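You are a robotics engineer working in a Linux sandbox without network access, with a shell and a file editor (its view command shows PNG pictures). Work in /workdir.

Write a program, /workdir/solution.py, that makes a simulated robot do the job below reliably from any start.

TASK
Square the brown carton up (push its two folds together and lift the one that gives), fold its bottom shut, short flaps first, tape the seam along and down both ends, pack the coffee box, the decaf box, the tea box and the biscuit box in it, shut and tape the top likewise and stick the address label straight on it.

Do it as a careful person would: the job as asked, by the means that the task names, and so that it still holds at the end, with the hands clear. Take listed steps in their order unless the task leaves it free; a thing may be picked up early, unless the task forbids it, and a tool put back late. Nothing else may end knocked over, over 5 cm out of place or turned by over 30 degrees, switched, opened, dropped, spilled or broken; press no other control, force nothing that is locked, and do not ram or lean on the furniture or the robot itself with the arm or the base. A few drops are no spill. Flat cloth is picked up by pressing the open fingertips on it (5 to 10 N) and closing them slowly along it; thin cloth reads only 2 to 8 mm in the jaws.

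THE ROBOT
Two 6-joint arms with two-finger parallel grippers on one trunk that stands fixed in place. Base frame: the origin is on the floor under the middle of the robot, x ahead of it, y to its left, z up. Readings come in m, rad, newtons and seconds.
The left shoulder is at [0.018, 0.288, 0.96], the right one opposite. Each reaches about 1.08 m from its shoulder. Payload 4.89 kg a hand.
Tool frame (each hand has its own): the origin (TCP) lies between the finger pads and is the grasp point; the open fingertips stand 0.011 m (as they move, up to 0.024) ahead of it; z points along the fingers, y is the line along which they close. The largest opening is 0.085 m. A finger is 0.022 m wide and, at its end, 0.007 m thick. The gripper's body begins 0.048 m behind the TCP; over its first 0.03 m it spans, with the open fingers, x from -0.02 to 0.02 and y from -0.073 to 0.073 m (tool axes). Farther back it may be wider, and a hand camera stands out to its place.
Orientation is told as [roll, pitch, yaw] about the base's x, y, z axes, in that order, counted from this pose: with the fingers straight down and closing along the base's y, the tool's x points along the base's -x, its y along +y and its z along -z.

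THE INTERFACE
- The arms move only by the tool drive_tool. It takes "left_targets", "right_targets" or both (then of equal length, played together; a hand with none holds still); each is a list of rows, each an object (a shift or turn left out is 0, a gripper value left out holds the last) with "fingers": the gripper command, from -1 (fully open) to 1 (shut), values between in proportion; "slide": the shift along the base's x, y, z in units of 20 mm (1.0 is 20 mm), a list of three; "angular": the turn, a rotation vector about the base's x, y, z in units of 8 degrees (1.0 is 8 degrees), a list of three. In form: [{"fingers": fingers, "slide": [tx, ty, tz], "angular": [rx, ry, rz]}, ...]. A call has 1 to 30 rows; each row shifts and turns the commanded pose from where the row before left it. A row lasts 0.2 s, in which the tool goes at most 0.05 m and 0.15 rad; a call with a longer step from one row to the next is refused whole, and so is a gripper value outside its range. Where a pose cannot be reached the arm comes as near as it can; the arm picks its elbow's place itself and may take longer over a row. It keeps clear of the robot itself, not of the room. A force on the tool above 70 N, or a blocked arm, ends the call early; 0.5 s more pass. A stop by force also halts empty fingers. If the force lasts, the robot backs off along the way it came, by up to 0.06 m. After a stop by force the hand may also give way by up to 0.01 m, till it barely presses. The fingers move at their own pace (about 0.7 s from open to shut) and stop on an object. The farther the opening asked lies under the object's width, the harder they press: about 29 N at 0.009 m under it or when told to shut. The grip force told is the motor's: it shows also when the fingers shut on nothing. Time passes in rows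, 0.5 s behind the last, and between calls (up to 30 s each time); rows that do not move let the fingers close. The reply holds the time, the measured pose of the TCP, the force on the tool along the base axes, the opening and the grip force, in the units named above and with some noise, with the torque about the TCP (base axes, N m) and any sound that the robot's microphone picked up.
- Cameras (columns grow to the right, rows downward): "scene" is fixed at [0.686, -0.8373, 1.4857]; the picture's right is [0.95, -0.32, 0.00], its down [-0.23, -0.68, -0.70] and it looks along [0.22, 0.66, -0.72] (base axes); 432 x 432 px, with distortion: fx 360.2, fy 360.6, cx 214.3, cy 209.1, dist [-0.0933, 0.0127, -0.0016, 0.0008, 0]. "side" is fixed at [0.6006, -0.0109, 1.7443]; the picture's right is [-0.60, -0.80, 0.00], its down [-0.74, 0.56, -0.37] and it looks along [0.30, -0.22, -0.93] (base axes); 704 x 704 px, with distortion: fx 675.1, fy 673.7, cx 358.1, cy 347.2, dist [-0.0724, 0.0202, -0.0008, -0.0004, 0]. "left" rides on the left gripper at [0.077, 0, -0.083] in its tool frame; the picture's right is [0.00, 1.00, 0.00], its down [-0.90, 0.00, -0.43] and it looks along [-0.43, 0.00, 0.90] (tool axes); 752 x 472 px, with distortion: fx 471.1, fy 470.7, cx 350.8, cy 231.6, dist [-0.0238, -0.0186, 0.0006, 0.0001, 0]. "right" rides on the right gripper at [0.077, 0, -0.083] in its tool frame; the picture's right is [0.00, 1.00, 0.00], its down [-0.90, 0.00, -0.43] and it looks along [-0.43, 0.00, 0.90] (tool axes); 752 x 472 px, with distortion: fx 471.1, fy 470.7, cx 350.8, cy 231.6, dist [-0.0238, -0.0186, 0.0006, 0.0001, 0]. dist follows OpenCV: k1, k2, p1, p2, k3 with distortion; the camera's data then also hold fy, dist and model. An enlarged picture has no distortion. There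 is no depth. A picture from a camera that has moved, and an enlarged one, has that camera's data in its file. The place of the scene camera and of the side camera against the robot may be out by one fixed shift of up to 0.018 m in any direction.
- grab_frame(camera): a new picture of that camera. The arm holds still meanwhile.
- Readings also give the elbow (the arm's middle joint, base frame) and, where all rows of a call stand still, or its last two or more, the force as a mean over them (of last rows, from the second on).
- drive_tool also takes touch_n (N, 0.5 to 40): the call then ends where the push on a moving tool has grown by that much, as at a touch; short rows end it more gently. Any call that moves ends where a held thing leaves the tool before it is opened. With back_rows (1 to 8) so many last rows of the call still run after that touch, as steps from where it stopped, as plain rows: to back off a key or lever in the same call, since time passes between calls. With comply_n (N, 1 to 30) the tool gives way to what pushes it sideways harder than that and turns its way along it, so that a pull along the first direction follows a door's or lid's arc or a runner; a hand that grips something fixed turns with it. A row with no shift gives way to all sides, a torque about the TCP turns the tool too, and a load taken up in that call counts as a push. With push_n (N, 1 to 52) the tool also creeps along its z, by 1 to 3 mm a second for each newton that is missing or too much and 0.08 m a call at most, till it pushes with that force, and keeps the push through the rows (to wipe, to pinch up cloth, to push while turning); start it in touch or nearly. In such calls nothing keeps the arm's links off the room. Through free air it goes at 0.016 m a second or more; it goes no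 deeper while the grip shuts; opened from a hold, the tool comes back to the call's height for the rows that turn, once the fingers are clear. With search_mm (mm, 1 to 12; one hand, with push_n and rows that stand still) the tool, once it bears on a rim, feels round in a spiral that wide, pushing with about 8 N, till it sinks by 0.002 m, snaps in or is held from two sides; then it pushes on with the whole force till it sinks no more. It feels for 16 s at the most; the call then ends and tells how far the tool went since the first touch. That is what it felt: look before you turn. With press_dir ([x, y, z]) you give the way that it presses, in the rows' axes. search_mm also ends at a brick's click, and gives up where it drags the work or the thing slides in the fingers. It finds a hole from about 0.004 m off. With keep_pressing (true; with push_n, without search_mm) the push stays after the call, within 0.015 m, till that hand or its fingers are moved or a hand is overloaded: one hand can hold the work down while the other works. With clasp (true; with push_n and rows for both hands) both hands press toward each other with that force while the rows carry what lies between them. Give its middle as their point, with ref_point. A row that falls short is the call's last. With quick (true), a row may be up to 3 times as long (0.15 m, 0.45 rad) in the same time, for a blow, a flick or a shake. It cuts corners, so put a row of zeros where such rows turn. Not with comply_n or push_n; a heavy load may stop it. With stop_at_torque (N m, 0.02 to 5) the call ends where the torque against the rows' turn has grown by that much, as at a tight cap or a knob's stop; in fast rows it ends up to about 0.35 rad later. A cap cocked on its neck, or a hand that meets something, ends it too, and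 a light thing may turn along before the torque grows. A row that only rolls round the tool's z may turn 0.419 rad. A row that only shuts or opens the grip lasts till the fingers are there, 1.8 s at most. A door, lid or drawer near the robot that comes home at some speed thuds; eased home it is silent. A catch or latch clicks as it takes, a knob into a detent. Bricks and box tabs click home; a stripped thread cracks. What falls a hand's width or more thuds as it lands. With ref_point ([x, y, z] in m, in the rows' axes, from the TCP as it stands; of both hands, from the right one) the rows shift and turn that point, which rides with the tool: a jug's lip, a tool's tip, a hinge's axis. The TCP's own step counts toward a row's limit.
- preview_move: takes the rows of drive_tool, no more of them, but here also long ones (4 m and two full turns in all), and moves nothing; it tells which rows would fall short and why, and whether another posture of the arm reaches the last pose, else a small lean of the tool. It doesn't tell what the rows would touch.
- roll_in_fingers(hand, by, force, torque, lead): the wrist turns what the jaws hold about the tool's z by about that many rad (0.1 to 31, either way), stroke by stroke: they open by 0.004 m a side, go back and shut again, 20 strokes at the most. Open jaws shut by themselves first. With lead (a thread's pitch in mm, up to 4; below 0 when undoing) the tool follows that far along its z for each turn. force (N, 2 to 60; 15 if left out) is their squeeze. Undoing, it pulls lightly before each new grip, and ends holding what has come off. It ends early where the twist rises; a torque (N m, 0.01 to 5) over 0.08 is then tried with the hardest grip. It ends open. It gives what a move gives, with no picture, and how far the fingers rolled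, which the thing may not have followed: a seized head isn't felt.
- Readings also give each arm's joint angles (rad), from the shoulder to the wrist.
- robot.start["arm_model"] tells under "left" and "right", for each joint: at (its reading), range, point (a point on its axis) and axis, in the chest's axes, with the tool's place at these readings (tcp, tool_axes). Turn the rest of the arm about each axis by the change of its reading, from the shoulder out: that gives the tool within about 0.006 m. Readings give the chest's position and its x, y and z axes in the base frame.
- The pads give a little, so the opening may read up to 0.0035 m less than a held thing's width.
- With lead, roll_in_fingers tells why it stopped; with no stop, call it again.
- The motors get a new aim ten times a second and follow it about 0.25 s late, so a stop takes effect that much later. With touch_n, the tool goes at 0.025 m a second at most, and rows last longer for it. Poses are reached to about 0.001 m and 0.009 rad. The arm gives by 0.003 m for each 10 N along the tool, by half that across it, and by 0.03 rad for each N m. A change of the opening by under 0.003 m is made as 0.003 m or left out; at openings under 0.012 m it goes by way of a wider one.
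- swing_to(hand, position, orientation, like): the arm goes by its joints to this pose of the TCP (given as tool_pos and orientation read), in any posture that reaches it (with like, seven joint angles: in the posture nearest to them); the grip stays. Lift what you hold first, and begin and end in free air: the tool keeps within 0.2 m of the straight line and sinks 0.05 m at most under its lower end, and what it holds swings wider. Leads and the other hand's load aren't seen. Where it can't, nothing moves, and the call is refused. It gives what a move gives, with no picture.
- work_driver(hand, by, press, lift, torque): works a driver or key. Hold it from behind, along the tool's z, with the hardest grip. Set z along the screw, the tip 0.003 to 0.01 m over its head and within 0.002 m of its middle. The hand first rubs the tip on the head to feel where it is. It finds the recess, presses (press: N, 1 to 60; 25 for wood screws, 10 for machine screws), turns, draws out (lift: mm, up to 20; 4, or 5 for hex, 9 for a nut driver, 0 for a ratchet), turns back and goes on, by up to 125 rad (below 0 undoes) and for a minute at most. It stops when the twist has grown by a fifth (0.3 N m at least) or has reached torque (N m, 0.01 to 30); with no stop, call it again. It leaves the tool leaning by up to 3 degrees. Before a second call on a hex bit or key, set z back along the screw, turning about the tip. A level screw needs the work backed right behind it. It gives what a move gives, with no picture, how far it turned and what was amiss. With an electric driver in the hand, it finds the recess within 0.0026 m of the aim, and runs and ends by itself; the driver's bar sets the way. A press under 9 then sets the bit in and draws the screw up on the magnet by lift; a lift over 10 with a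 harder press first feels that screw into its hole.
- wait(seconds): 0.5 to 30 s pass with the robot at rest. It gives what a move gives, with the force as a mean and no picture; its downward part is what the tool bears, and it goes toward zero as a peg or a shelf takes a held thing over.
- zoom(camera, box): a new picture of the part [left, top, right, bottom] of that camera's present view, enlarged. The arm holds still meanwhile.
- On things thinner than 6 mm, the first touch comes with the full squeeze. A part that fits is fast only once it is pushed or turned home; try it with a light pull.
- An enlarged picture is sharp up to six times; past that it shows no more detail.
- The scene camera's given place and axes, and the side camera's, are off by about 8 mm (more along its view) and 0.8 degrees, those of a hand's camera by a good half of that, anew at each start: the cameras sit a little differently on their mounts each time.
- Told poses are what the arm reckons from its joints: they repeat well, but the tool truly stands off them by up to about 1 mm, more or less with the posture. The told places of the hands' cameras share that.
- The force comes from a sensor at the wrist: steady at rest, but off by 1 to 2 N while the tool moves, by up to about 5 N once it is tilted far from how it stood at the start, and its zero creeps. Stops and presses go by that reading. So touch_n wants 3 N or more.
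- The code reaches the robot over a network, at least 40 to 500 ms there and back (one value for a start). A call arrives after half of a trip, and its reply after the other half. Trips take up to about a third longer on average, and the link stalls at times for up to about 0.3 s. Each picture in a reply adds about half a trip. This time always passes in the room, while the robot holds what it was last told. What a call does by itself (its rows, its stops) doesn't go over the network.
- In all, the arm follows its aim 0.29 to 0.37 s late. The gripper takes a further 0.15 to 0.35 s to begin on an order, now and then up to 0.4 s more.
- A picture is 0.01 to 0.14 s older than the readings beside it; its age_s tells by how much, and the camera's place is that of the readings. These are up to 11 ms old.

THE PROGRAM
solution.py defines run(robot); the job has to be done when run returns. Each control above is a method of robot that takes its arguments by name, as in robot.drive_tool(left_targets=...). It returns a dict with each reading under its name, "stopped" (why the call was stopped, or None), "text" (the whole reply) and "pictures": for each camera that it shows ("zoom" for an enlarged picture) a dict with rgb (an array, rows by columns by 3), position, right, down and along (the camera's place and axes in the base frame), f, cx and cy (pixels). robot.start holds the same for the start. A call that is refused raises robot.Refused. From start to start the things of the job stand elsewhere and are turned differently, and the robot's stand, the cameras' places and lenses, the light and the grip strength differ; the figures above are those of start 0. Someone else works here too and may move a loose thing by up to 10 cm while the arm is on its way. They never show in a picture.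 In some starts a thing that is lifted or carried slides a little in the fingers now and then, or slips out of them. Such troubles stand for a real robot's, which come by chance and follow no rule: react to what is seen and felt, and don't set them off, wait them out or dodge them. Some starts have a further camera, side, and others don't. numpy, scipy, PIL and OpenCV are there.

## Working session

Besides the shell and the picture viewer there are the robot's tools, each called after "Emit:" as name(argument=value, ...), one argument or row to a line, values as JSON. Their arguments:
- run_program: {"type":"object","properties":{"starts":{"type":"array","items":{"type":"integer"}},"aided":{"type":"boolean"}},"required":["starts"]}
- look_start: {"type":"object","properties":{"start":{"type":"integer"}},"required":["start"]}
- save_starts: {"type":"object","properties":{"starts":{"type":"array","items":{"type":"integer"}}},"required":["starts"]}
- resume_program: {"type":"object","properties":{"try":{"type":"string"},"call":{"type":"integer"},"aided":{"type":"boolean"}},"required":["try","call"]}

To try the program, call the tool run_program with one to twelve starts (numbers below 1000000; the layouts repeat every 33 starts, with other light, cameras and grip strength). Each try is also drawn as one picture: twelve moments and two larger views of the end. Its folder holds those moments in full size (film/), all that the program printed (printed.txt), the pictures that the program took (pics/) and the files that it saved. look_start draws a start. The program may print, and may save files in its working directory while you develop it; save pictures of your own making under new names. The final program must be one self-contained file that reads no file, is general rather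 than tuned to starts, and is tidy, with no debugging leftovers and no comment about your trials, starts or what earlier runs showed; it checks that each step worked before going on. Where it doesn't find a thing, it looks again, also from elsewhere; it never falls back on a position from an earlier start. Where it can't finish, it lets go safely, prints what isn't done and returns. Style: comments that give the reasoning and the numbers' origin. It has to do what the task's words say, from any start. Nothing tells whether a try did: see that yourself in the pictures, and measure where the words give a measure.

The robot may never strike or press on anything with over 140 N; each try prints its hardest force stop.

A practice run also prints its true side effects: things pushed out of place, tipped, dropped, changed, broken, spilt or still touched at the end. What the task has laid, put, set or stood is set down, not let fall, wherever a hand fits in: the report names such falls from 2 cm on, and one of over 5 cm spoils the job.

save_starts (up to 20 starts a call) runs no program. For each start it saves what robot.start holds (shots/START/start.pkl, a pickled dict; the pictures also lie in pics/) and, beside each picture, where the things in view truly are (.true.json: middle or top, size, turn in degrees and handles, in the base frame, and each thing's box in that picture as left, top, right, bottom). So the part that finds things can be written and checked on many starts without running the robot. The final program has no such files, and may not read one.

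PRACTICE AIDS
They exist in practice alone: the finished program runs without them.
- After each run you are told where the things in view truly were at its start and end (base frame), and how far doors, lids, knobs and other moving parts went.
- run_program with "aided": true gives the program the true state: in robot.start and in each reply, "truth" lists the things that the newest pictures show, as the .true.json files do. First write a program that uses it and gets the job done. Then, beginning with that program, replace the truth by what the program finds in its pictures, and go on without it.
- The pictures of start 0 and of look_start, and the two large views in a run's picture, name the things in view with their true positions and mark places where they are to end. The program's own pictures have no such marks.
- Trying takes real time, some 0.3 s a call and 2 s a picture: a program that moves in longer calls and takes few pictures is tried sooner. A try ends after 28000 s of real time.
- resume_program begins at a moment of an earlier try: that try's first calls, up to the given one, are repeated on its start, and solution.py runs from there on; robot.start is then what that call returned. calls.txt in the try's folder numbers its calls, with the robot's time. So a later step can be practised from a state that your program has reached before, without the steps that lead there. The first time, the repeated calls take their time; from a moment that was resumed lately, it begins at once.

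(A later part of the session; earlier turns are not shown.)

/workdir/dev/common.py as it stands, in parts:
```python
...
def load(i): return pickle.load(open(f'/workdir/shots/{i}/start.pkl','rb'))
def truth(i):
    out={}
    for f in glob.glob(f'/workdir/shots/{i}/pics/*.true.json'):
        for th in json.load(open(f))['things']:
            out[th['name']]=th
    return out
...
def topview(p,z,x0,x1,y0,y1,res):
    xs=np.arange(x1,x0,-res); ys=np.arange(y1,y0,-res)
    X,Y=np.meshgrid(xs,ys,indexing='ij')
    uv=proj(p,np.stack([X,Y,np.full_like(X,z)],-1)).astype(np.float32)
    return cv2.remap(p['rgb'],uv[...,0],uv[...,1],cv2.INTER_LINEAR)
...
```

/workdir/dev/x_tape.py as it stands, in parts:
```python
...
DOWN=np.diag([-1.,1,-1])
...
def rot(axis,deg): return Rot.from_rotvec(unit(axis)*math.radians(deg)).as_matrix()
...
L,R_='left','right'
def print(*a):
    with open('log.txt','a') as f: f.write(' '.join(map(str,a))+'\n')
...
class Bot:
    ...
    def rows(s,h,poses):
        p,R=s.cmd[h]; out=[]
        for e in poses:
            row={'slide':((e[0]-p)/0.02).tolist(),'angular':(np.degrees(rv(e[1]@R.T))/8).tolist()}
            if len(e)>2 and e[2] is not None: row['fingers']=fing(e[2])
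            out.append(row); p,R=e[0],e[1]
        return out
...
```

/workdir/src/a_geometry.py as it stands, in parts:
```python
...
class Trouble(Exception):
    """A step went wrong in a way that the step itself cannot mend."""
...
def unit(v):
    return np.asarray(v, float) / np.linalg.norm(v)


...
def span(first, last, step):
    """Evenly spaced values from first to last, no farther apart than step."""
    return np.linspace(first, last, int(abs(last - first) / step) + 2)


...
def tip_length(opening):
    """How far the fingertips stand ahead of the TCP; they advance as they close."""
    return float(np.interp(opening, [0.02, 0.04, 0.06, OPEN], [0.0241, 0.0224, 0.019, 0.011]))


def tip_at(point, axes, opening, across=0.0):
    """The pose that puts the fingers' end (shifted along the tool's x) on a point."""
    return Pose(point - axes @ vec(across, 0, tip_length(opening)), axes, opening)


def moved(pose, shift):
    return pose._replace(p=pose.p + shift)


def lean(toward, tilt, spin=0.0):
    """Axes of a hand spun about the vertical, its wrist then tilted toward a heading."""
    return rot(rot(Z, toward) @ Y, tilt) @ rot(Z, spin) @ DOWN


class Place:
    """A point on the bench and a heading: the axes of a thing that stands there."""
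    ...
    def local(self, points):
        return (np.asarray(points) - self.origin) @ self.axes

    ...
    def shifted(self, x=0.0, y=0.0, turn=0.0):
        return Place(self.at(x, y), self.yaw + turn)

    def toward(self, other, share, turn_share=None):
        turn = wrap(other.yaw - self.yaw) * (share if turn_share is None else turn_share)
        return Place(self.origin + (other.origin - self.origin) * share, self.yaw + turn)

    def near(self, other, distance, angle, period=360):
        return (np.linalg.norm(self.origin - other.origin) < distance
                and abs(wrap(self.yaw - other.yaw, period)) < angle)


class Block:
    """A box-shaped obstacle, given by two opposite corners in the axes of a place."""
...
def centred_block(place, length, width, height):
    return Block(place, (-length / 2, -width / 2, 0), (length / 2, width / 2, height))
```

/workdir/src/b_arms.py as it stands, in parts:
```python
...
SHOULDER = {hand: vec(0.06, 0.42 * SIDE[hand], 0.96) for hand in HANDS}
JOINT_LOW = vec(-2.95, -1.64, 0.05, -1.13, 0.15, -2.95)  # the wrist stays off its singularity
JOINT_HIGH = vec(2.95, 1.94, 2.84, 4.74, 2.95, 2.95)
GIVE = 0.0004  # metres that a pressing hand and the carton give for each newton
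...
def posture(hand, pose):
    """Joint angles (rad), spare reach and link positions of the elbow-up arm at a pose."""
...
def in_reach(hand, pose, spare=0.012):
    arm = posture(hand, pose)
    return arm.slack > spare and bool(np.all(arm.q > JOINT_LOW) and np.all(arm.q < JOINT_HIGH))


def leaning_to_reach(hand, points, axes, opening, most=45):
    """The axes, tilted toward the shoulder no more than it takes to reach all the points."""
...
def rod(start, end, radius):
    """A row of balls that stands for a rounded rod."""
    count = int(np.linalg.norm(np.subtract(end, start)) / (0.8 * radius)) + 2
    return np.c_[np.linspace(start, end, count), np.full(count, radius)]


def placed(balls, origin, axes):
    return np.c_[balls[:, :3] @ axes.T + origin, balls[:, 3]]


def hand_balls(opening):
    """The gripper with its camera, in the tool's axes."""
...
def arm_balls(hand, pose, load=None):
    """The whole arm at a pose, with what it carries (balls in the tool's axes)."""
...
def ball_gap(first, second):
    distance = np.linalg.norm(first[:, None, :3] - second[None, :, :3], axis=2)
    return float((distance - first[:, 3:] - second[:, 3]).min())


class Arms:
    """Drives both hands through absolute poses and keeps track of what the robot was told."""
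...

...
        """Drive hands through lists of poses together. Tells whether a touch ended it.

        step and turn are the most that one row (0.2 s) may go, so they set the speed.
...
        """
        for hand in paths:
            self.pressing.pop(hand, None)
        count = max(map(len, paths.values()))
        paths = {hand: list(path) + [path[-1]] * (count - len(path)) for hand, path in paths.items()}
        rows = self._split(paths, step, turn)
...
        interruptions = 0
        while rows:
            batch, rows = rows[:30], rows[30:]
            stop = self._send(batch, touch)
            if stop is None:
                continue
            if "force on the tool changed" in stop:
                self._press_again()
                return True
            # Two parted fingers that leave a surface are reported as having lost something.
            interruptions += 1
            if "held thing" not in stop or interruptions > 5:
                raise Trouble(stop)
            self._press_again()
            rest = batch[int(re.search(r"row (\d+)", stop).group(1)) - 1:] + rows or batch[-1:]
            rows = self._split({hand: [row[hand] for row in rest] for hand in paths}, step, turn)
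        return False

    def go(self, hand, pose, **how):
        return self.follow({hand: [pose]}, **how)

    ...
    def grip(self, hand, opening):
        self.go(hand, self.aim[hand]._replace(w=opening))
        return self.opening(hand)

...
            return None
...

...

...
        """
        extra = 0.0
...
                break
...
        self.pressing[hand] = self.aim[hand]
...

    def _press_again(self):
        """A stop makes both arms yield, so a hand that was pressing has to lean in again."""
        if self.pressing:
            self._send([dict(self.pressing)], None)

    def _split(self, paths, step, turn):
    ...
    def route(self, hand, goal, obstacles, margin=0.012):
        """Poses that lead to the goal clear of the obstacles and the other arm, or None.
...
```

```bash
cd /workdir; python3 - <<'EOF'
s=open('src/b_arms.py').read()
a=s.index("    def steady_force"); b=s.index("    def follow")
s=s[:a]+s[b:]
s=s.replace('''    def follow(self, paths, step=0.04, turn=7.0, touch=None):
        """Drive hands through lists of poses together. Tells whether a touch ended it.

        step and turn are the most that one row (0.2 s) may go, so they set the speed.
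        """''','''    def follow(self, paths, step=0.04, turn=7.0, touch=None, settle=False):
        """Drive hands through lists of poses together. Tells whether a touch ended it.

        step and turn are the most that one row (0.2 s) may go, so they set the speed.
        With settle, rows of rest are added, over which the robot averages the force.
        """''')
s=s.replace("        rows = self._split(paths, step, turn)\n        interruptions = 0","        rows = self._split(paths, step, turn)\n        rows += rows[-1:] * (3 if settle else 0)\n        interruptions = 0")
a=s.index("    def feel"); b=s.index("    def _press_again")
s=s[:a]+'''    def feel(self, hand, expected, way, within=0.012, force=4.0):
        """Feel along a way for a surface expected at a pose. Gives how much farther it lay, or None."""
        self.go(hand, moved(expected, -way * within), step=0.02)
        if not self.go(hand, moved(expected, way * (within + 0.004)), step=0.004, touch=force):
            return None
        return float((self.aim[hand].p - expected.p) @ way)

    def bear(self, hand, pose, way, force, zero, give=GIVE, tries=5):
        """Go to a pose, then along a way until the hand presses with a force, and keep pressing.

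        zero is the force reading in free air. Gives how far the pose had to be corrected.
        """
        extra = 0.0
        for attempt in range(tries):
            self.go(hand, moved(pose, way * extra), step=0.006, settle=True)
            missing = force - (zero - self.force(hand)) @ way
            if abs(missing) < max(0.8, 0.15 * force) or attempt == tries - 1:
                break
            extra += np.clip(missing * give, -0.006, 0.006)
        self.pressing[hand] = self.aim[hand]
        return extra

'''+s[b:]
open('src/b_arms.py','w').write(s)
EOF
cat > src/d_job.py <<'EOF'
# ---------------------------------------------------------------- the job

# The seam is turned this far from the bench's edge: then the right wrist, which follows the
# gun to the carton's left end, stays clear of the left arm, which holds the carton there.
WORK_YAW = 17.0
WORK_INSET = 0.09  # the carton's middle from the bench's edge: as near as it stands safely


def end_axes(hand, tilt, roll=0.0):
    """A hand at the carton's end: fingers side by side along it, wrist tilted outward."""
    return rot(Y, roll) @ rot(X, -SIDE[hand] * tilt) @ rot(Z, -SIDE[hand] * 90) @ DOWN


def edge_at(point, axes, opening):
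    """The pose that puts the inner edge of the fingertips (in end_axes) on a point."""
    return tip_at(point, axes, opening, -HALF_FINGER)


def flat_block(place):
    return centred_block(place, 2 * HALF_TUBE, 2 * HALF_FLAT, 0.013)


def gun_blocks(place):
    return [Block(place, (-0.065, -0.012, 0), (0.07, 0.012, 0.048)),
            Block(place, (0.05, -0.035, 0), (0.19, 0.084, 0.058)),
            Block(place, (0.19, -0.048, 0), (0.247, 0.03, 0.058))]


class Job:
    def __init__(self, robot):
        self.arms, self.eyes = Arms(robot), Eyes(robot)
        self.bench = None     # Block; its place lies on the near edge
        self.carton = None    # Place under the middle of its walls
        self.shape = None     # Shape that it has now
        self.spot = None      # Place where it is worked
        self.gun = self.gun_home = self.label = None
        self.boxes = {}       # those that are on the bench
        self.packed = []

    # ------------------------------------------------------------ getting about

    def obstacles(self, but=None):
        if self.bench is None:  # before the survey: keep well above any bench in reach
            return [Block(Place((0.4, 0, 0), 0), (0, -1, 0), (1, 1, 0.9))]
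        blocks = {"bench": [self.bench], "carton": [self.shape.block(self.carton)],
                  "feeder": [centred_block(self.label, LABEL_LONG, 0.12, LABEL_HEIGHT)],
                  "gun": gun_blocks(self.gun) if self.gun else [],
                  # The sheet of instructions and the wall stand behind the things of the job.
                  "back": [Block(self.bench.place, (0.4, -1.5, 0), (1, self.label.origin[1] + 0.05, 0.42))]}
        blocks.update({name: [centred_block(place, *BOXES[name])] for name, place in self.boxes.items()})
        return [block for name, group in blocks.items() if name != but for block in group]

    def travel(self, hand, pose, **how):
        """Go through free air; the other hand gives way if it has to and is idle."""
        path = self.arms.route(hand, pose, self.obstacles())
        other = OTHER[hand]
        if path is None and other not in self.arms.pressing:
            aside = self.arms.route(other, self.rest_pose(other), self.obstacles())
            if aside:
                self.arms.follow({other: aside})
                path = self.arms.route(hand, pose, self.obstacles())
        if path is None:
            raise Trouble(f"no free way for the {hand} hand to {np.round(pose.p, 2)}")
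        self.arms.follow({hand: path}, **how)

    def rest_pose(self, hand):
        return Pose(vec(0.48, 0.42 * SIDE[hand], 1.15), DOWN)

    def above(self, hand, pose, height):
        """The pose lifted, and tilted toward the shoulder if the arm needs that up there."""
        tip = pose.p + pose.R[:, 2] * tip_length(pose.w) + Z * height
        return tip_at(tip, leaning_to_reach(hand, [tip], pose.R, pose.w), pose.w)

    def snap(self, hand):
        return self.eyes.picture(hand)

    def look(self, hand, eye, target, spin=0.0):
        """A picture of a target from a point; spin turns the camera round the hand."""
        self.travel(hand, camera_pose(eye, target, spin))
        return self.snap(hand)

    # ------------------------------------------------------------ finding things

    def overview(self, shift=0.0):
        """Two pictures from high up, which together show all of the bench within reach."""
        return [self.look(hand, vec(0.52 + shift, y, 1.28 - shift), vec(0.72 + 2 * shift, y, BENCH_GUESS))
                for hand, y in ((LEFT, 0.15), (RIGHT, -0.42))]

    def survey(self):
        pictures = self.overview()
        self.eyes.calibrate(pictures)
        self.take_stock(pictures, BENCH_GUESS)
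        # Everything is seen from above, so its place depends on the bench's height: feel for that.
        point = self.parking(LEFT, "tea", [], self.carton.origin).origin
        on_bench = tip_at(point, DOWN, 0.0)
        self.travel(LEFT, moved(on_bench, Z * 0.08))
        lower = self.arms.feel(LEFT, on_bench, -Z, within=0.03)
        self.arms.go(LEFT, moved(on_bench, Z * 0.08))
        if lower is None:
            raise Trouble("the bench is not where it seemed to be")
        if abs(lower) > 0.002:
            self.take_stock(pictures, BENCH_GUESS - lower)
        self.gun_home = self.gun

    def take_stock(self, pictures, height):
        for shift in (0.0, 0.06, -0.04):
            if shift:
                pictures += self.overview(shift)
            bench = self.eyes.bench(pictures, height)
            things = {name: bench and self.eyes.find(name, pictures) for name in ("flat", "gun", "label", *BOXES)}
            if all(things.values()):
                break
        else:
            raise Trouble("not found: " + ", ".join(name for name in things if not things[name]))
        self.bench, self.shape = bench, Shape("flat")
        self.carton, self.gun, self.label = things["flat"], things["gun"], things["label"]
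        self.boxes = {name: things[name] for name in BOXES}

    def find_again(self, name, pictures, guess):
        """A thing in close pictures; failing that, from higher up and on the whole bench."""
        place = self.eyes.find(name, pictures, guess)
        for shift in (0.0, 0.06, -0.04):
            if place:
                return place
            place = self.eyes.find(name, self.overview(shift))
        if place is None:
            raise Trouble(f"the {name} is not to be seen")
        return place

    def see_carton(self, *shapes, hands=HANDS):
        """Measure the carton from both sides. Tells whether it has the first of the shapes."""
        pictures = []
        for back, out, up in ((0.16, 0.24, 0.44), (0.22, 0.1, 0.48)):
            base = Place(self.carton.origin, 0)
            for hand in hands:
                pictures.append(self.look(hand, base.at(-back, SIDE[hand] * out, up), base.at(0, 0, 0.06),
                                          -SIDE[hand] * math.degrees(math.atan2(out, back))))
            found = self.eyes.carton(pictures, self.carton, shapes or (self.shape,))
            if found:
                self.carton, self.shape = found
                return not shapes or self.shape.like(shapes[0])
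        raise Trouble("the carton does not look as it should")

    # ------------------------------------------------------------ boxes

    def box_grasp(self, name, upright):
        """The best hand and pose to take a box across its width, or None.

        The hand stands 12 mm off the middle toward its camera, which is what lets it set the box
        near the carton's end, and takes only the top 22 mm, which keeps its knuckles high.
        """
        place, (_, width, height) = self.boxes[name], BOXES[name]
        around = self.obstacles(but=name)
        best = None
        leans = [(0, 0)] if upright else itertools.product((0, 12, -12, 24, -24, 36, -36), (0, 6, -6, 12, -12))
        for (pitch, tilt), spin, hand, spare in itertools.product(leans, (0, 180), HANDS, (0.02, 0.012)):
            axes = rot(Z, spin) @ rot(X, tilt) @ rot(Y, pitch) @ DOWN
            tip = rot(Z, spin) @ vec(-0.012, 0, height - 0.022)
            pose = place.pose(tip_at(tip, axes, width))._replace(w=width + spare)
            if not (in_reach(hand, pose) and in_reach(hand, moved(pose, Z * 0.06), 0.006)):
                continue
            balls = arm_balls(hand, pose)
            room = min(block.gap(balls) for block in around)
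            score = (min(room, 0.006) * 1000 + spare * 100 - abs(pitch) / 8 - abs(tilt) / 2
                     - abs(posture(hand, pose).q[5]) / 3)
            if room > -0.002 and (best is None or score > best[0]):
                best = score, hand, pose
        return best and best[1:]

    def take_box(self, name, upright):
        """Lift a box. Gives the hand and its pose in the box's axes, or None if it has no grasp."""
        arms, (length, width, height) = self.arms, BOXES[name]
        for _ in range(6):
            grasp = self.box_grasp(name, upright)
            if grasp is None:
                return None
            hand, pose = grasp
            self.travel(hand, self.above(hand, pose._replace(w=OPEN), 0.15))
            before = self.boxes[name]
            self.boxes[name] = place = self.find_again(name, [self.snap(hand)], before)
            grasp = self.box_grasp(name, upright)
            if grasp is None or grasp[0] != hand or not place.near(before, 0.025, 20, 180):
                continue
            pose = grasp[1]
            self.travel(hand, moved(pose, Z * 0.045))
            blocked = arms.go(hand, pose, step=0.005, touch=8)
            # 4 mm under its width holds the box with little more than the least force of the jaws.
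            if not blocked and abs(arms.grip(hand, width - 0.004) - width + 0.001) < 0.0025:
                corners = np.array(list(itertools.product((-1, 0, 1), (-1, 1), (0, 1))))
                inside = corners * (length / 2 - 0.012, width / 2 - 0.012, height - 0.024) + Z * 0.012
                arms.load[hand] = np.c_[(place.points(inside) - pose.p) @ pose.R, np.full(len(inside), 0.014)]
                del self.boxes[name]
                self.carried = name, place
                arms.shift(hand, Z * 0.06, step=0.015)
                return hand, Pose(place.local(pose.p), place.axes.T @ pose.R, width - 0.004)
            arms.go(hand, moved(pose, Z * 0.06), step=0.015)
        raise Trouble(f"the {name} box could not be picked up")

    def set_down(self, hand, pose, opening):
        """Lower what the hand holds until it stands, and open. Gives how much lower that was."""
        lower = self.arms.feel(hand, pose, -Z, within=0.014, force=3.5)
        self.arms.load[hand] = None
        self.arms.grip(hand, opening)
        return lower

    def parking(self, hand, name, keep_clear, near, grasp=None):
        """The nearest free place for a box, with room for the fingers, where the hand reaches well."""
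        length, width, height = BOXES[name]
        around = self.obstacles(but=name)[1:] + keep_clear
        xs, ys = np.arange(0.06, 0.34, 0.015), np.arange(self.bench.low[1] + 0.06, self.bench.high[1] - 0.055, 0.015)
        points = sorted((self.bench.place.at(x, y) for x in xs for y in ys), key=lambda p: np.linalg.norm(p - near))
        for point, yaw in itertools.product(points, (0, 90, 180, 270)):
            place = Place(point, yaw)
            outline = centred_block(place, length + 0.016, width + 0.05, height).outline()
            poses = [place.pose(pose) for pose in (Pose(Z * 0.1, DOWN), grasp and moved(grasp, Z * 0.06), grasp) if pose]
            if (all(block.gap(outline) > 0 for block in around) and all(in_reach(hand, pose, 0.025) for pose in poses)
                    and min(block.gap(arm_balls(hand, poses[-1]._replace(w=OPEN))) for block in self.obstacles(but=name)) > 0):
                return place
        raise Trouble(f"no room for the {name} box")

    def move_box(self, name, keep_clear):
        """Put a box out of the way, or where it can be taken upright."""
        taken = self.take_box(name, upright=False)
        if taken is None:
            return self.drag_box(name)
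        hand, grasp = taken
        place = self.parking(hand, name, keep_clear, self.carried[1].origin, grasp)
        self.travel(hand, moved(place.pose(grasp), Z * 0.05), step=0.03)
        self.set_down(hand, place.pose(grasp), BOXES[name][1] + 0.016)
        self.boxes[name] = place
        self.arms.shift(hand, Z * 0.06, step=0.02)

    def drag_box(self, name):
        """Draw a box that lies too far off nearer, with a fingertip on its top."""
        place, height = self.boxes[name], BOXES[name][2]
        hand = min(HANDS, key=lambda h: np.linalg.norm(place.origin - SHOULDER[h]))
        outline, around = centred_block(place, *BOXES[name]).outline(), self.obstacles(but=name)[1:]
        back = unit((SHOULDER[hand] - place.origin) * (1, 1, 0))
        way = max((rot(Z, angle) @ back * 0.07 for angle in (0, 20, -20, 40, -40, 60, -60)),
                  key=lambda by: min(0.01, *(block.gap(outline + (*(by * share), 0))
                                             for block in around for share in (0.5, 1))))
        top = place.at(z=height) - back * 0.008
        pose = tip_at(top, leaning_to_reach(hand, [top + Z * 0.03], DOWN, 0.0), 0.0)
        self.travel(hand, moved(pose, Z * 0.04))
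        if self.arms.feel(hand, moved(pose, Z * 0.005), -Z) is not None:
            self.arms.shift(hand, -Z * 0.003, step=0.003)
            self.arms.shift(hand, way, step=0.008)
            self.boxes[name] = Place(place.origin + way, place.yaw)
        self.arms.shift(hand, Z * 0.05)

    def clear(self, zones):
        """Move the boxes out of some blocks of the bench."""
        for _ in range(10):
            gaps = {name: min(zone.gap(centred_block(place, *BOXES[name]).outline()) for zone in zones)
                    for name, place in self.boxes.items()}
            if not gaps or min(gaps.values()) > 0:
                return
            crowding = [name for name in gaps if gaps[name] <= 0]
            self.move_box(min(crowding, key=lambda name: (self.box_grasp(name, False) is None, gaps[name])), zones)
        raise Trouble("the boxes stay in the way")

    def work_zone(self):
        """Room for the flat carton at the work spot and for the fingers at its folds."""
        return Block(self.spot, (-0.14, -0.31, 0), (0.14, 0.19, 0.1))

    def pack(self):
        """Two stacks of two on the carton's middle line: only there do the knuckles fit in."""
        arms = self.arms
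        for index, name in enumerate(BOXES):
            side, floor = (1, -1)[index % 2], 2 * CARD + (BOXES["coffee"][2] if index >= 2 else 0)
            for _ in range(4):
                taken = self.take_box(name, upright=True)
                if taken:
                    break
                self.move_box(name, [self.work_zone()])
            else:
                raise Trouble(f"the {name} box cannot be taken upright")
            hand, grasp = taken
            # The camera goes toward the carton's middle; the boxes' ends stay 10 mm apart.
            camera = grasp.R[:, 0]
            seat = Place(self.carton.at(0, side * 0.05, floor), self.carton.yaw - side * 90 * np.sign(camera[0]))
            pose = seat.pose(grasp)
            rim = HALF_SHUT + HALF_TUBE - floor
            self.travel(hand, self.above(hand, pose, rim + 0.025), step=0.03)
            entry = [self.above(hand, pose, rim - 0.07), moved(pose, Z * 0.03)]
            if arms.follow({hand: entry}, step=0.005, touch=8):
                raise Trouble(f"the {name} box does not go in")
            self.set_down(hand, pose, BOXES[name][1] + 0.012)
            self.packed.append(name)
            pose = pose._replace(w=arms.aim[hand].w)
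            arms.follow({hand: [self.above(hand, pose, rim - 0.07), self.above(hand, pose, rim + 0.01)]}, step=0.02)

    # ------------------------------------------------------------ squaring

    def choose_spot(self):
        """As far to the right, away from the boxes, as the left arm and the gun allow."""
        edge = self.bench.place
        for y in np.arange(-0.2, 0.1, 0.01):
            spot = Place(edge.at(WORK_INSET, y), WORK_YAW)
            farthest = spot.pose(Pose(vec(0, -0.04, 0.13), rot(Z, -90) @ DOWN))  # the left hand, packing
            fold = Block(spot, (-0.14, -0.31, 0), (0.14, 0, 0.1)).outline()
            if in_reach(LEFT, farthest, 0.016) and min(block.gap(fold) for block in gun_blocks(self.gun)) > 0.01:
                return spot
        raise Trouble("no room to work in")

    def bring_flat(self):
        """Slide the flat carton to the work spot, under a fingertip of each hand."""
        arms, goal = self.arms, self.spot.shifted(y=-HALF_WIDE)
        fixed = [*gun_blocks(self.gun), centred_block(self.label, 0.11, 0.11, LABEL_HEIGHT)]
        for _ in range(6):
            ways = [[self.carton.toward(goal, share, share ** late) for share in np.linspace(0, 1, 13)]
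                    for late in (1, 2, 4, 0.5)]
            way = max(ways, key=lambda places: min(0.01, *(block.gap(flat_block(place).outline())
                                                           for place in places[1:] for block in fixed)))
            self.clear([self.work_zone()] + [centred_block(place, 0.27, 0.39, 0.1) for place in way[2::2]])
            self.see_carton(Shape("flat"))
            if self.carton.near(goal, 0.015, 4):
                return
            if not self.carton.near(way[0], 0.025, 8):
                continue
            way = [Place(place.origin + (self.carton.origin - way[0].origin) * (1 - share), place.yaw)
                   for place, share in zip(way, np.linspace(0, 1, 13))]
            paths = {}
            for hand in HANDS:
                tips = [place.at(0, SIDE[hand] * 0.16, 0.009) for place in way]
                axes = leaning_to_reach(hand, tips + [tips[0] + Z * 0.05], end_axes(hand, 8), 0.0)
                paths[hand] = [tip_at(tip, axes, 0.0) for tip in tips]
                self.travel(hand, moved(paths[hand][0], Z * 0.05))
            for hand in HANDS:
                lower = arms.feel(hand, paths[hand][0], -Z)
                if lower is None:
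                    raise Trouble("the flat carton is not felt")
                paths[hand] = [moved(pose, -Z * (lower + 14 * GIVE)) for pose in paths[hand]]
            arms.follow({hand: paths[hand][:1] for hand in HANDS}, step=0.003)
            arms.follow(paths, step=0.008)
            arms.follow({hand: [moved(paths[hand][-1], Z * 0.06)] for hand in HANDS}, step=0.02)
            self.carton = goal
        raise Trouble("the flat carton does not come to the work spot")

    def open_flat(self):
        """Push the folds together and swing the right one, which is hinged to the upper layer, up.

        The left fingertips' edge bears on the lower layer and the right one's on the upper:
        pushed at other heights, the card only closes more tightly.
        """
        arms, flat, pair = self.arms, self.carton, 0.05

        def fingers(hand, y, z, tilt):
            return flat.pose(edge_at(vec(0, y, z), end_axes(hand, tilt), pair))

        def backstop(y, tilt):  # the fingers' outer corners stay on the bench as they tilt
            return fingers(LEFT, y, 2 * HALF_FINGER * sin(tilt) + sag[LEFT] - 0.0003, tilt)

        sag, gap = {}, 0.008
        tilts = {LEFT: 8, RIGHT: 12}
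        beside = {hand: fingers(hand, SIDE[hand] * (HALF_FLAT + gap), 2 * HALF_FINGER * sin(tilts[hand]), tilts[hand])
                  for hand in HANDS}
        for hand in HANDS:
            self.travel(hand, self.above(hand, beside[hand], 0.07))
        for hand in HANDS:
            lower = arms.feel(hand, beside[hand], -Z, within=0.016)
            if lower is None or lower < -0.003:  # it stands on the card: the carton has been moved
                return arms.follow({h: [moved(arms.aim[h], Z * 0.06)] for h in HANDS})
            sag[hand] = -lower
        fold = HALF_FLAT + gap
        arms.go(LEFT, backstop(fold, 8), step=0.003)
        arms.feel(RIGHT, fingers(RIGHT, fold - 2 * HALF_FLAT, 0.0095 + sag[RIGHT], 12), flat.axes[:, 1], 2 * gap, 5)
        right = fold - 2 * HALF_FLAT
        # A lift of 12 mm takes the layers past their dead point; about 18 N then opens them.
        arms.go(RIGHT, fingers(RIGHT, right + 0.005, 0.0095 + sag[RIGHT], 12), step=0.003)
        arms.go(RIGHT, fingers(RIGHT, right + 0.006, 0.0215, 12), step=0.004)
        arms.follow({LEFT: [backstop(fold - 0.005, 8)], RIGHT: [fingers(RIGHT, right + 0.011, 0.0215, 12)]}, step=0.001)
        arms.follow({LEFT: [backstop(fold, 8)], RIGHT: [fingers(RIGHT, right + 0.006, 0.0265, 12)]}, step=0.001)

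        def swung(angle):  # a radius 2 to 4 mm short keeps the edge in the fold and the carton on the bench
            radius = np.interp(angle, [13, 70, 85], [0.1465, 0.1465, 0.145])
            return fingers(RIGHT, fold + 0.003 - 2 * HALF_LONG - radius * cos(angle), CARD + radius * sin(angle),
                           np.interp(angle, [80, 110], [12, 0]))

        angles = span(13, 92, 4)
        arms.follow({LEFT: [backstop(fold + np.interp(a, [40, 90], [0.002, 0.005]), np.interp(a, [40, 75, 95], [8, 19, 28]))
                            for a in angles], RIGHT: [swung(a) for a in angles]})
        away = moved(arms.aim[LEFT], flat.axes @ vec(0, 0.01, 0.01))
        arms.follow({LEFT: [away, moved(away, flat.axes @ vec(0, 0.02, 0.06)), moved(away, flat.axes @ vec(0, 0.14, 0.2))]})
        # The creases spring back by almost half, so the walls are taken well past square.
        arms.follow({RIGHT: [swung(a) for a in (*span(92, 124, 4), *span(120, 64, 6))]})
        arms.shift(RIGHT, flat.axes @ vec(0, -0.03, 0.04))
        self.carton, self.shape = flat.shifted(y=fold - HALF_LONG - HALF_WIDE * cos(66)), Shape("tube", shear=66)

    def square(self):
        for _ in range(3):
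            self.bring_flat()
            self.open_flat()
            if self.see_carton(Shape("tube", shear=66), Shape("flat")):
                return
        raise Trouble("the carton does not open")

    def roll(self, outline, goal, shape):
        """Clasp the carton by its end walls and turn it a quarter turn away from the robot.

        outline: its corners round the clasp in the plane of the turn (ahead, up). The hands turn
        with it from 58 degrees toward the robot to 32 away, which is what the wrists allow.
        """
        arms, start = self.arms, self.carton
        outline = np.array(outline)

        def clasp(share, gap, lift=0.0):
            place, angle = start.toward(goal, share), 90 * share
            height = (outline @ vec(sin(angle), -cos(angle))).max() + 0.012 * math.sqrt(abs(sin(180 * share))) + lift
            return {hand: place.pose(edge_at(vec(0, SIDE[hand] * (HALF_LONG + CARD + gap), height),
                                             end_axes(hand, 33, angle - 58), 0.0)) for hand in HANDS}

        def both(*poses):
            return {hand: [pose[hand] for pose in poses] for hand in HANDS}

        for hand, pose in clasp(0, 0.045, 0.02).items():
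            self.travel(hand, pose)
        arms.follow(both(clasp(0, 0.02)), step=0.02)
        arms.follow(both(clasp(0, -0.004)), step=0.004)  # about 10 N
        arms.follow(both(*(clasp(share, -0.004) for share in np.linspace(0, 1, 24))))
        arms.follow(both(clasp(1, 0.004), clasp(1, 0.02), clasp(1, 0.05, 0.02)), step=0.008)
        self.carton, self.shape = goal, shape

    def stand_up(self):
        """Stand the tube on its top flaps, so that the bottom faces up."""
        half = HALF_WIDE * sin(self.shape.shear) + CARD
        self.roll([(x, z) for x in (-HALF_TUBE, HALF_TUBE) for z in (-half, half)], self.spot,
                  Shape("standing", HALF_TUBE, shear=self.shape.shear))

    def turn_over(self):
        half = HALF_WIDE + CARD
        self.roll([(x, z) for x in (-half, half) for z in (-HALF_TUBE, HALF_SHUT)], self.spot, Shape("lying"))
        self.roll([(x, z) for x in (-HALF_TUBE, HALF_SHUT) for z in (-half, half)], self.spot,
                  Shape("standing", HALF_SHUT))

    # ------------------------------------------------------------ folding

    def fold_short_flaps(self, most):
        """Fold both short flaps at once, so that the pushes cancel, and leave the right hand on them."""
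        arms, pair = self.arms, 0.04

        def on_flap(hand, angle, radius=0.058, tilt=None, gap=0.0):
            axes = end_axes(hand, np.interp(angle, [0, 90], [30, 18]) if tilt is None else tilt)
            along, out = vec(0, -SIDE[hand] * sin(angle), cos(angle)), vec(0, SIDE[hand] * cos(angle), sin(angle))
            point = vec(0, SIDE[hand] * HALF_LONG, self.shape.middle + SHORT_HINGE) + along * radius
            return self.carton.pose(tip_at(point + out * (CARD + HALF_FINGER * abs(out @ axes[:, 0]) + gap), axes, pair))

        for hand in HANDS:
            self.travel(hand, on_flap(hand, 0, gap=0.03))
        angles = (*span(-10, most, 5), *span(most, 88, 8))
        arms.follow({hand: [on_flap(hand, a) for a in angles] for hand in HANDS})
        # The left hand keeps its flap down from near the crease, leaning out of the right one's way.
        arms.follow({LEFT: [on_flap(LEFT, 88, 0.03, 48)], RIGHT: [on_flap(RIGHT, 88)]}, step=0.008)
        arms.pressing[LEFT] = arms.aim[LEFT]
        arms.follow({RIGHT: [on_flap(RIGHT, a) for a in span(88, 40, 10)] + [on_flap(RIGHT, 40, 0.1, gap=0.03)]})

        def astride(y, height):  # beyond the seam, where the near flap does not reach, camera behind
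            point = vec(0.042, y, self.shape.middle + SHORT_HINGE + CARD + height)
            return self.carton.pose(tip_at(point, rot(Z, self.far_spin()) @ DOWN, OPEN))

        self.travel(RIGHT, self.above(RIGHT, astride(-0.025, 0), 0.1))
        arms.follow({RIGHT: [astride(-0.025, 0.05), astride(-0.02, 0.03), astride(-0.008, 0.012), astride(0, -0.003)]},
                    step=0.008)
        arms.pressing[RIGHT] = arms.aim[RIGHT]
        arms.follow({LEFT: [on_flap(LEFT, 88, 0.03, 48, 0.015), on_flap(LEFT, 30, 0.05, 48, 0.04)]}, step=0.02)

    def far_spin(self):
        """The half turn that takes the right hand's camera to the far side, within its wrist's range."""
        return 180

    def fold_long_flap(self, hand, side, y, axes):
        """Press on a long flap's edge and lead it down. A plain push would only slide the carton."""
        arms = self.arms

        def on_edge(angle, radius, lift=0.0):
            along, out = vec(-side * sin(angle), 0, cos(angle)), vec(side * cos(angle), 0, sin(angle))
            point = vec(side * HALF_WIDE, y, self.shape.middle + LONG_HINGE + lift) + along * radius + out * CARD
            return self.carton.pose(tip_at(point, axes, 0.0))

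        self.travel(hand, self.above(hand, on_edge(0, FLAP), 0.03))
        lower = arms.feel(hand, on_edge(0, FLAP), -Z)
        if lower is None:
            raise Trouble("a long flap is not where it should be")
        # 3 mm inside the edge gives about 10 N, enough to hold the carton by friction.
        arms.follow({hand: [on_edge(a, np.interp(a, [30, 60, 90], [0.072, 0.068, 0.06]),
                                    -lower * max(0, 1 - a / 90) + 0.004 * max(0, a / 30 - 2)) for a in span(0, 92, 3)]})
        arms.pressing[hand] = arms.aim[hand]
        return [on_edge(a, 0.062, 0.006) for a in span(90, 35, 12)] + [on_edge(25, 0.07, 0.04)]

    def shut(self, most):
        """Short flaps, near flap, far flap; ends with the left hand astride the seam."""
        arms, middle = self.arms, self.shape.middle
        self.fold_short_flaps(most)
        leave = self.fold_long_flap(LEFT, -1, 0.05, rot(X, -12) @ rot(Y, -22) @ DOWN)
        # Even when it has sprung halfway back, that flap keeps the short ones down.
        arms.go(RIGHT, self.above(RIGHT, arms.aim[RIGHT], 0.11), step=0.02)
        arms.follow({LEFT: leave}, step=0.02)
        top = self.carton.at(HALF_WIDE, -0.03, middle + HALF_TUBE + 0.01)
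        axes = self.carton.axes.T @ leaning_to_reach(RIGHT, [top], self.carton.axes @ DOWN, 0.0)
        arms.follow({RIGHT: self.fold_long_flap(RIGHT, 1, -0.03, axes)}, step=0.02)
        self.shape = Shape("standing", middle, short=88, long=45)
        self.see_carton()
        hold = self.carton.pose(tip_at(vec(0, 0.085, middle + HALF_SHUT), end_axes(LEFT, 25), 0.064))
        self.travel(LEFT, moved(hold, Z * 0.08))
        zero = arms.force(LEFT)
        arms.go(LEFT, hold, step=0.01)
        arms.bear(LEFT, moved(hold, -Z * 0.007), -Z, 24, zero)
        self.shape = Shape("standing", middle, short=90, long=90)
        if abs(arms.pose(LEFT).p[2] - hold.p[2]) > 0.006:
            raise Trouble("the flaps do not lie flat")

    # ------------------------------------------------------------ taping

    def gun_grasp(self, place):
        return place.pose(Pose(GUN_GRIP, DOWN, 0.05))

    def take_gun(self):
        arms = self.arms
        for _ in range(6):
            before = self.gun
            self.travel(RIGHT, self.above(RIGHT, self.gun_grasp(before)._replace(w=OPEN), 0.18))
            self.gun = self.find_again("gun", [self.snap(RIGHT)], before)
            if not self.gun.near(before, 0.03, 15):
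                continue
            pose = self.gun_grasp(self.gun)
            self.travel(RIGHT, moved(pose, Z * 0.06))
            blocked = arms.go(RIGHT, pose, step=0.005, touch=8)
            if not blocked and abs(arms.grip(RIGHT, 0.0) - HANDLE_WIDTH) < 0.003:
                wheel = [(0.131 + 0.034 * cos(a), 0.024 + 0.034 * sin(a), 0.029, 0.03) for a in range(0, 360, 45)]
                balls = np.vstack([rod((-0.055, 0, 0.03), (0.06, 0, 0.03), 0.017), wheel,
                                   *(rod((0.19, -0.015, z), (0.23, -0.033, z), 0.014) for z in (0.014, 0.044))])
                arms.load[RIGHT] = placed(balls - (*GUN_GRIP, 0), 0, DOWN)
                self.gun = None
                return arms.shift(RIGHT, Z * 0.07, step=0.015)
            arms.go(RIGHT, moved(pose, Z * 0.07), step=0.015)
        raise Trouble("the tape gun could not be picked up")

    def put_gun_back(self):
        pose = self.gun_grasp(self.gun_home)._replace(w=0.0)
        self.travel(RIGHT, moved(pose, Z * 0.07), step=0.03)
        self.set_down(RIGHT, pose, 0.05)
        self.gun = self.gun_home
        self.arms.shift(RIGHT, Z * 0.07, step=0.02)

    def lay_tape(self):
        """One strip up the right end, along the seam and down the left end.

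        The gun hangs from the hand with its roller trailing by 13 to 50 degrees: a leading roller
        catches on the carton's edge, and at under 45 the blade would meet the left wall first.
        The tape sticks from about 4 N on, while 8 N across the gun would prise the jaws open.
        """
        arms, top, end = self.arms, self.shape.middle + HALF_SHUT, HALF_LONG + CARD
        along = self.carton.axes[:, 1]
        error = {"along": 0.0, "nose": 0.0}  # of the carton's place and of the gun's length, as felt
        soft = 0.0009  # what the wrist gives, at the roller, for each newton across the gun

        def roller(y, z, facing, trail, force=0.0, off=0.0):
            """The pose that presses the roller on a point whose surface faces that far from up."""
            normal = vec(0, sin(facing), cos(facing))
            nose, side = vec(0, -sin(trail), -cos(trail)), vec(0, -cos(trail), sin(trail))
            gun = np.c_[nose, side, np.cross(nose, side)]
            lever = gun @ (GUN_ROLLER + X * error["nose"] - GUN_GRIP)
            across = normal - unit(lever) * (normal @ unit(lever))
            centre = vec(0, y + error["along"], top + z) + normal * (ROLLER_RADIUS + off)
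            return self.carton.pose(Pose(centre - lever - force * (GIVE * normal + soft * across), gun @ DOWN, 0.0))

        def drive(*poses, step=0.008):
            arms.follow({RIGHT: list(poses)}, step=step, turn=5)

        def press_on_top(y, trail):
            error["nose"] -= arms.bear(RIGHT, roller(y, 0, 0, trail, 7), -Z, 7, zero, 0.0006) / cos(trail)

        self.travel(RIGHT, roller(-end, -0.05, -90, 13, off=0.05), step=0.03, turn=5)
        arms.go(RIGHT, roller(-end, -0.05, -90, 13, off=0.015), step=0.015, settle=True)
        zero = arms.force(RIGHT)
        error["along"] += arms.bear(RIGHT, roller(-end, -0.05, -90, 13, 6.5), along, 5.6, zero, GIVE + soft)
        # The corner is a step: the short flap's crease lies 7.5 mm under the long flaps' top.
        drive(roller(-end, -0.014, -90, 13, 6.5), roller(-end, -0.0075, -85, 14, 4), roller(-end, -0.0075, -70, 16, 3),
              *(roller(-HALF_LONG, 0, *turn) for turn in ((-60, 18, 2), (-40, 22, 2), (-20, 26, 3), (0, 30, 5))), step=0.02)
        press_on_top(-0.104, 33)
        drive(roller(-0.06, 0, 0, 42, 7))
        press_on_top(-0.06, 42)

        # The tape now holds the flaps. The left hand leaves the seam for the far left corner.
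        hold = self.carton.pose(tip_at(vec(0.066, 0.07, top + 0.007), lean(45, 60, -158), 0.0))
        arms.shift(LEFT, Z * 0.04, step=0.012)
        self.travel(LEFT, moved(hold, Z * 0.04))
        arms.bear(LEFT, moved(hold, -Z * 0.009), -Z, 22, arms.force(LEFT))

        for y in (0.0, 0.05, 0.1):
            drive(roller(y, 0, 0, 50, 7))
            press_on_top(y, 50)
        drive(*(roller(HALF_LONG, 0, facing, 50, force) for facing, force in ((0, 5), (20, 3), (40, 2), (60, 1))),
              roller(end, -0.0075, 70, 50, 1), roller(end, -0.0075, 90, 50, 1), step=0.02)
        error["along"] -= arms.bear(RIGHT, roller(end, -0.014, 90, 50, 6), -along, 5.6, zero, 0.001)
        drive(roller(end, -0.055, 90, 50, 6), step=0.005)
        # Drawn away with the blade turned toward it, the tape parts at the last point pressed.
        drive(roller(end, -0.055, 90, 48, off=0.015), roller(end, -0.05, 90, 25, off=0.045),
              roller(end, 0.06, 90, 16, off=0.06), roller(0, 0.06, 0, 14), step=0.015)
        arms.shift(LEFT, Z * 0.04, step=0.015)

    def tape(self):
        self.see_carton(hands=(RIGHT,))
        self.take_gun()
        self.lay_tape()
        self.put_gun_back()
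        self.see_carton()

    # ------------------------------------------------------------ the whole

    def prepare(self):
        self.survey()
        self.spot = self.choose_spot()

    def shut_bottom(self):
        self.see_carton()
        self.shut(132)

    def fill(self):
        self.see_carton()
        self.pack()

    def shut_top(self):
        self.see_carton()
        self.shut(97)

    def steps(self):
        return [("find the things", self.prepare), ("square the carton", self.square), ("stand it up", self.stand_up),
                ("fold the bottom", self.shut_bottom), ("tape the bottom", self.tape), ("turn it over", self.turn_over),
                ("pack the boxes", self.fill), ("fold the top", self.shut_top), ("tape the top", self.tape)]
EOF
cat > src/c_eyes.py <<'EOF'
# ---------------------------------------------------------------- seeing

BENCH_GUESS = 0.74  # an ordinary bench's height, until it has been felt
CAMERA = vec(0.077, 0, -0.083)  # on the hand, in the tool's axes
CAMERA_AXES = np.c_[(0, 1, 0), (-0.9021, 0, -0.4315), (-0.4315, 0, 0.9021)]  # right, down, along


def camera_pose(eye, target, spin=0.0):
    """The pose of an open hand whose camera stands at eye and looks at target."""
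    along = unit(target - eye)
    right = rot(Z, spin) @ Y
    right = unit(right - along * (right @ along))
    axes = Rotation.from_matrix(np.c_[right, np.cross(along, right), along] @ CAMERA_AXES.T).as_matrix()
    return Pose(eye - axes @ CAMERA, axes, OPEN)


class Shape(namedtuple("Shape", "kind middle shear short long", defaults=[0.0, 90.0, 0.0, 0.0])):
    """How the carton is folded: flat, a lying tube, lying with one end shut, or standing.

    middle is the height of the walls' middle when it stands, shear the angle between its walls,
    short and long the angles to which its upper flaps are folded in.
    """

    def like(self, other):
        return self.kind == other.kind and abs(self.long - other.long) < 20

    def block(self, place):
        if self.kind == "flat":
            return flat_block(place)
        half = HALF_LONG + CARD + HALF_WIDE * abs(cos(self.shear))
        if self.kind != "standing":
            return centred_block(place, 2 * HALF_TUBE, 2 * half, 2 * (HALF_WIDE + CARD))
        top = self.middle + HALF_SHUT + FLAP * cos(min(self.short, self.long))
        return centred_block(place, 2 * (HALF_WIDE + CARD), 2 * half, top)


EOF
cat > dev/fake.py <<'EOF'
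"""Kinematics-only stand-in: runs the whole job on the 33 layouts, checks reach and arm gaps."""
import sys,glob,pickle,traceback,time; sys.path.insert(0,'/workdir/dev')
import common
src=''.join(open(f).read() for f in sorted(glob.glob('/workdir/src/[a-d]_*.py')))
exec(compile(src,'src','exec'))
LAY=pickle.load(open('/workdir/dev/lay2.pkl','rb'))
class FakeEyes:
    def __init__(s,robot): s.job=None
    def picture(s,hand): return None
    def calibrate(s,p): pass
    def bench(s,p,h): return Block(Place((s.L['edge'],0,0.74),0),(0,s.L['right'],-0.04),(0.8,s.L['left'],0))
    def find(s,name,p,guess=None): return guess or Place((*s.L[name][:2],0.74),s.L[name][2])
    def carton(s,p,guess,shapes): return guess,shapes[0]
    def __getattr__(s,n): return lambda *a,**k: True
class FakeArms(Arms):
    def __init__(s,robot):
        super().__init__(robot); s.worst={}; s.stage=''; s.calls=0; s.rows=0; s.w={}
    def pose(s,h): return s.aim[h] if hasattr(s,'aim') else super().pose(h)
    def force(s,h): return np.zeros(3)
    def opening(s,h):
        if not hasattr(s,'aim'): return OPEN
        w=s.aim[h].w
        return 0.022 if w==0 else w+0.003
    def note(s,k,v):
        if v<s.worst.get(k,(9,))[0]: s.worst[k]=(v,[f.name for f in traceback.extract_stack() if f.filename=='src' and f.name not in('follow','go','travel','shift','both','drive','above','look')][-1])
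    def _send(s,batch,touch):
        s.calls+=1; s.rows+=len(batch)
        for row in batch:
            s.aim.update(row); B={h:arm_balls(h,s.aim[h],s.load[h]) for h in HANDS}
            for h in row:
                k=posture(h,row[h]); s.note('slack',k.slack); s.note('joint',min((k.q-JOINT_LOW).min(),(JOINT_HIGH-k.q).min()))
                if s.job.bench:
                    n=len(hand_balls(row[h].w))+(0 if s.load[h] is None else len(s.load[h]))
                    s.note('arm-obst',min(b.gap(B[h][:-n]) for b in s.job.obstacles()))
                    o=[centred_block(s.job.label,0.1,0.11,LABEL_HEIGHT)]+(gun_blocks(s.job.gun)[1:] if s.job.gun else [])
                    s.note('hand-fixed',min(b.gap(B[h][-n:]) for b in o))
            s.note('arms',ball_gap(B[LEFT],B[RIGHT]))
    def feel(s,hand,expected,way,within=0.012,force=4):
        s.go(hand,moved(expected,-way*within),step=0.02); s.go(hand,expected); return 0.0
    def bear(s,hand,pose,way,force,zero,give=GIVE,tries=5):
        s.go(hand,moved(pose,-way*force*GIVE*0.7)); s.pressing[hand]=s.aim[hand]; return 0.0
class Rb: pass
Eyes=FakeEyes; Arms=FakeArms
def one(i):
    r=Rb(); r.start=common.load(i); t=time.time()
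    job=Job(r); job.eyes.L=LAY[i]; job.arms.job=job; moves=[]
    for f in ('move_box','drag_box'):
        def wrapf(f,g=getattr(job,f)): return lambda n,*a:(moves.append(f[0]+n[0]),g(n,*a))[1]
        setattr(job,f,wrapf(f))
    msg='ok'
    try:
        for name,step in job.steps(): step()
    except Trouble as e: msg=f'{name}: {e} '+'>'.join(f.name for f in traceback.extract_tb(e.__traceback__)[1:])
    w=job.arms.worst
    return f"{i} e={LAY[i]['edge']:.2f} y0={job.spot.origin[1] if job.spot else 0:.2f} {','.join(moves)} n={job.arms.calls} {time.time()-t:.0f}s "+' '.join(f"{k}={v[0]*1000:.0f}@{v[1][:12]}" for k,v in w.items() if v[0]<dict(slack=0.003,joint=-0.01,arms=0.02).get(k,0.003))+' | '+msg
if __name__=='__main__':
    from multiprocessing import Pool
    ids=[int(a) for a in sys.argv[1:]] or range(33)
    with Pool(2) as p:
        for o in p.imap(one,ids): print(o,flush=True)
EOF
cat > dev/lay2.py <<'EOF'
import sys; sys.path.insert(0,'/workdir/dev')
from common import *
import math
out={}
for i in range(33):
    s=load(i); T=truth(i); p=s['pictures']['side']
    im=topview(p,0.74,0.42,1.35,-1.0,0.7,0.005).astype(float)
    blue=(im[...,2]>im[...,0]*1.02)&(im.sum(2)>120)
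    blue=cv2.morphologyEx(blue.astype(np.uint8),cv2.MORPH_OPEN,np.ones((5,5)))>0
    prof=blue.sum(1); edge=1.35-np.where(prof>0.42*prof.max())[0].max()*0.005
    prof=blue.sum(0); left=0.7-np.where(prof>0.3*prof.max())[0].min()*0.005
    d=dict(edge=edge,left=left,right=left-1.25)
    c=T['brown carton']; g=math.radians(c['yaw']+90); d['flat']=(c['centre'][0]+0.075*math.sin(g),c['centre'][1]-0.075*math.cos(g),c['yaw']+90)
    for n in ('coffee','decaf','tea','biscuit'): t=T[n+' box']; d[n]=(*t['centre'][:2],t['yaw'])
    t=T['address label']; d['label']=(*t['centre'][:2],t['yaw']+90)
    im=topview(p,0.785,0.42,1.35,-1.0,0.7,0.002).astype(float)
    red=((im[...,0]>1.8*im[...,1])&(im[...,0]>1.7*im[...,2])&(im[...,0]>90)).astype(np.uint8); red[:,:540]=0
    n,lab,st,ce=cv2.connectedComponentsWithStats(red); k=[j for j in range(1,n) if st[j,4]>120]
    if 'red tape gun' in T:
        t=T['red tape gun']; g=math.radians(t['yaw']); d['gun']=(t['centre'][0]-0.093*math.cos(g)+0.017*math.sin(g),t['centre'][1]-0.093*math.sin(g)-0.017*math.cos(g),t['yaw'])
    elif k:
        j=min(k,key=lambda j:ce[j][1]); d['gun']=(1.35-ce[j][1]*0.002-0.131,0.7-ce[j][0]*0.002-0.024,0)
    else: d['gun']=(edge+0.15,d['flat'][1]-0.31,0)
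    if not 0.08<d['gun'][0]-edge<0.22: d['gun']=(edge+0.15,d['gun'][1],0)
    out[i]=d; print(i,'%.2f %.2f'%(edge,left),np.round(d['gun'],2),end=' | ')
pickle.dump(out,open('/workdir/dev/lay2.pkl','wb'))
EOF
python3 dev/lay2.py; echo; time python3 dev/fake.py 10 29 12 0
```

```text
0 0.64 0.29 [ 0.79 -0.48  0.  ] | 1 0.48 0.46 [ 0.63 -0.54  0.  ] | 2 0.58 0.41 [ 0.78 -0.62  0.  ] | 3 0.49 0.37 [ 0.6  -0.58  3.  ] | 4 0.60 0.34 [ 0.7  -0.62 -2.  ] | 5 0.53 0.61 [ 0.75 -0.45  0.  ] | 6 0.63 0.48 [ 0.76 -0.54  0.  ] | 7 0.58 0.32 [ 0.72 -0.69 20.  ] | 8 0.60 0.38 [ 0.75 -0.58  0.  ] | 9 0.59 0.42 [ 0.76 -0.54  0.  ] | 10 0.54 0.42 [ 0.71 -0.58  0.  ] | 11 0.42 0.32 [ 0.57 -0.49  0.  ] | 12 0.60 0.51 [ 0.76 -0.45  0.  ] | 13 0.64 0.37 [ 0.83 -0.59  0.  ] | 14 0.58 0.37 [ 0.68 -0.62  0.  ] | 15 0.60 0.35 [ 0.72 -0.62  0.  ] | 16 0.57 0.64 [ 0.75 -0.58  0.  ] | 17 0.88 0.45 [ 1.02 -0.55  0.  ] | 18 0.57 0.46 [  0.66  -0.52 -16.  ] | 19 0.64 0.44 [ 0.77 -0.57 10.  ] | 20 0.59 0.51 [ 0.71 -0.51  0.  ] | 21 0.64 0.44 [ 0.79 -0.44  0.  ] | 22 0.42 0.70 [ 0.57 -0.47  0.  ] | 23 0.58 0.35 [ 0.7  -0.64 10.  ] | 24 0.54 0.70 [ 0.69 -0.57  0.  ] | 25 0.58 0.37 [ 0.71 -0.61  0.  ] | 26 0.49 0.70 [ 0.58 -0.7   0.  ] | 27 0.53 0.48 [ 0.67 -0.53 17.  ] | 28 0.60 0.48 [ 0.73 -0.53  0.  ] | 29 0.69 0.31 [ 0.87 -0.67  0.  ] | 30 0.58 0.44 [ 0.73 -0.56  0.  ] | 31 0.55 0.49 [ 0.75 -0.5   6.  ] | 32 0.64 0.31 [ 0.83 -0.63  0.  ] | 
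10 e=0.54 y0=-0.19  n=52 2s  | fold the bottom: the right arm does not reach [ 0.67 -0.2   1.02] shut_bottom>shut>fold_short_flaps>above>leaning_to_reach
29 e=0.69 y0=-0.06 mc,md,mt,mb n=48 7s arms=-37@take_box | square the carton: no free way for the left hand to [ 0.73 -0.22  1.11] square>bring_flat>see_carton>look>travel
12 e=0.60 y0=-0.07 mc n=65 4s arms=-24@take_box arm-obst=-4@bring_flat | fold the bottom: the right arm does not reach [ 0.73 -0.08  1.02] shut_bottom>shut>fold_short_flaps>above>leaning_to_reach
0 e=0.64 y0=-0.09 mc,mt,mb n=39 6s arms=-78@move_box | square the carton: no free way for the left hand to [ 0.76 -0.2   1.11] square>bring_flat>see_carton>look>travel
real	0m12.108s
user	0m18.671s
sys	0m0.242s
```

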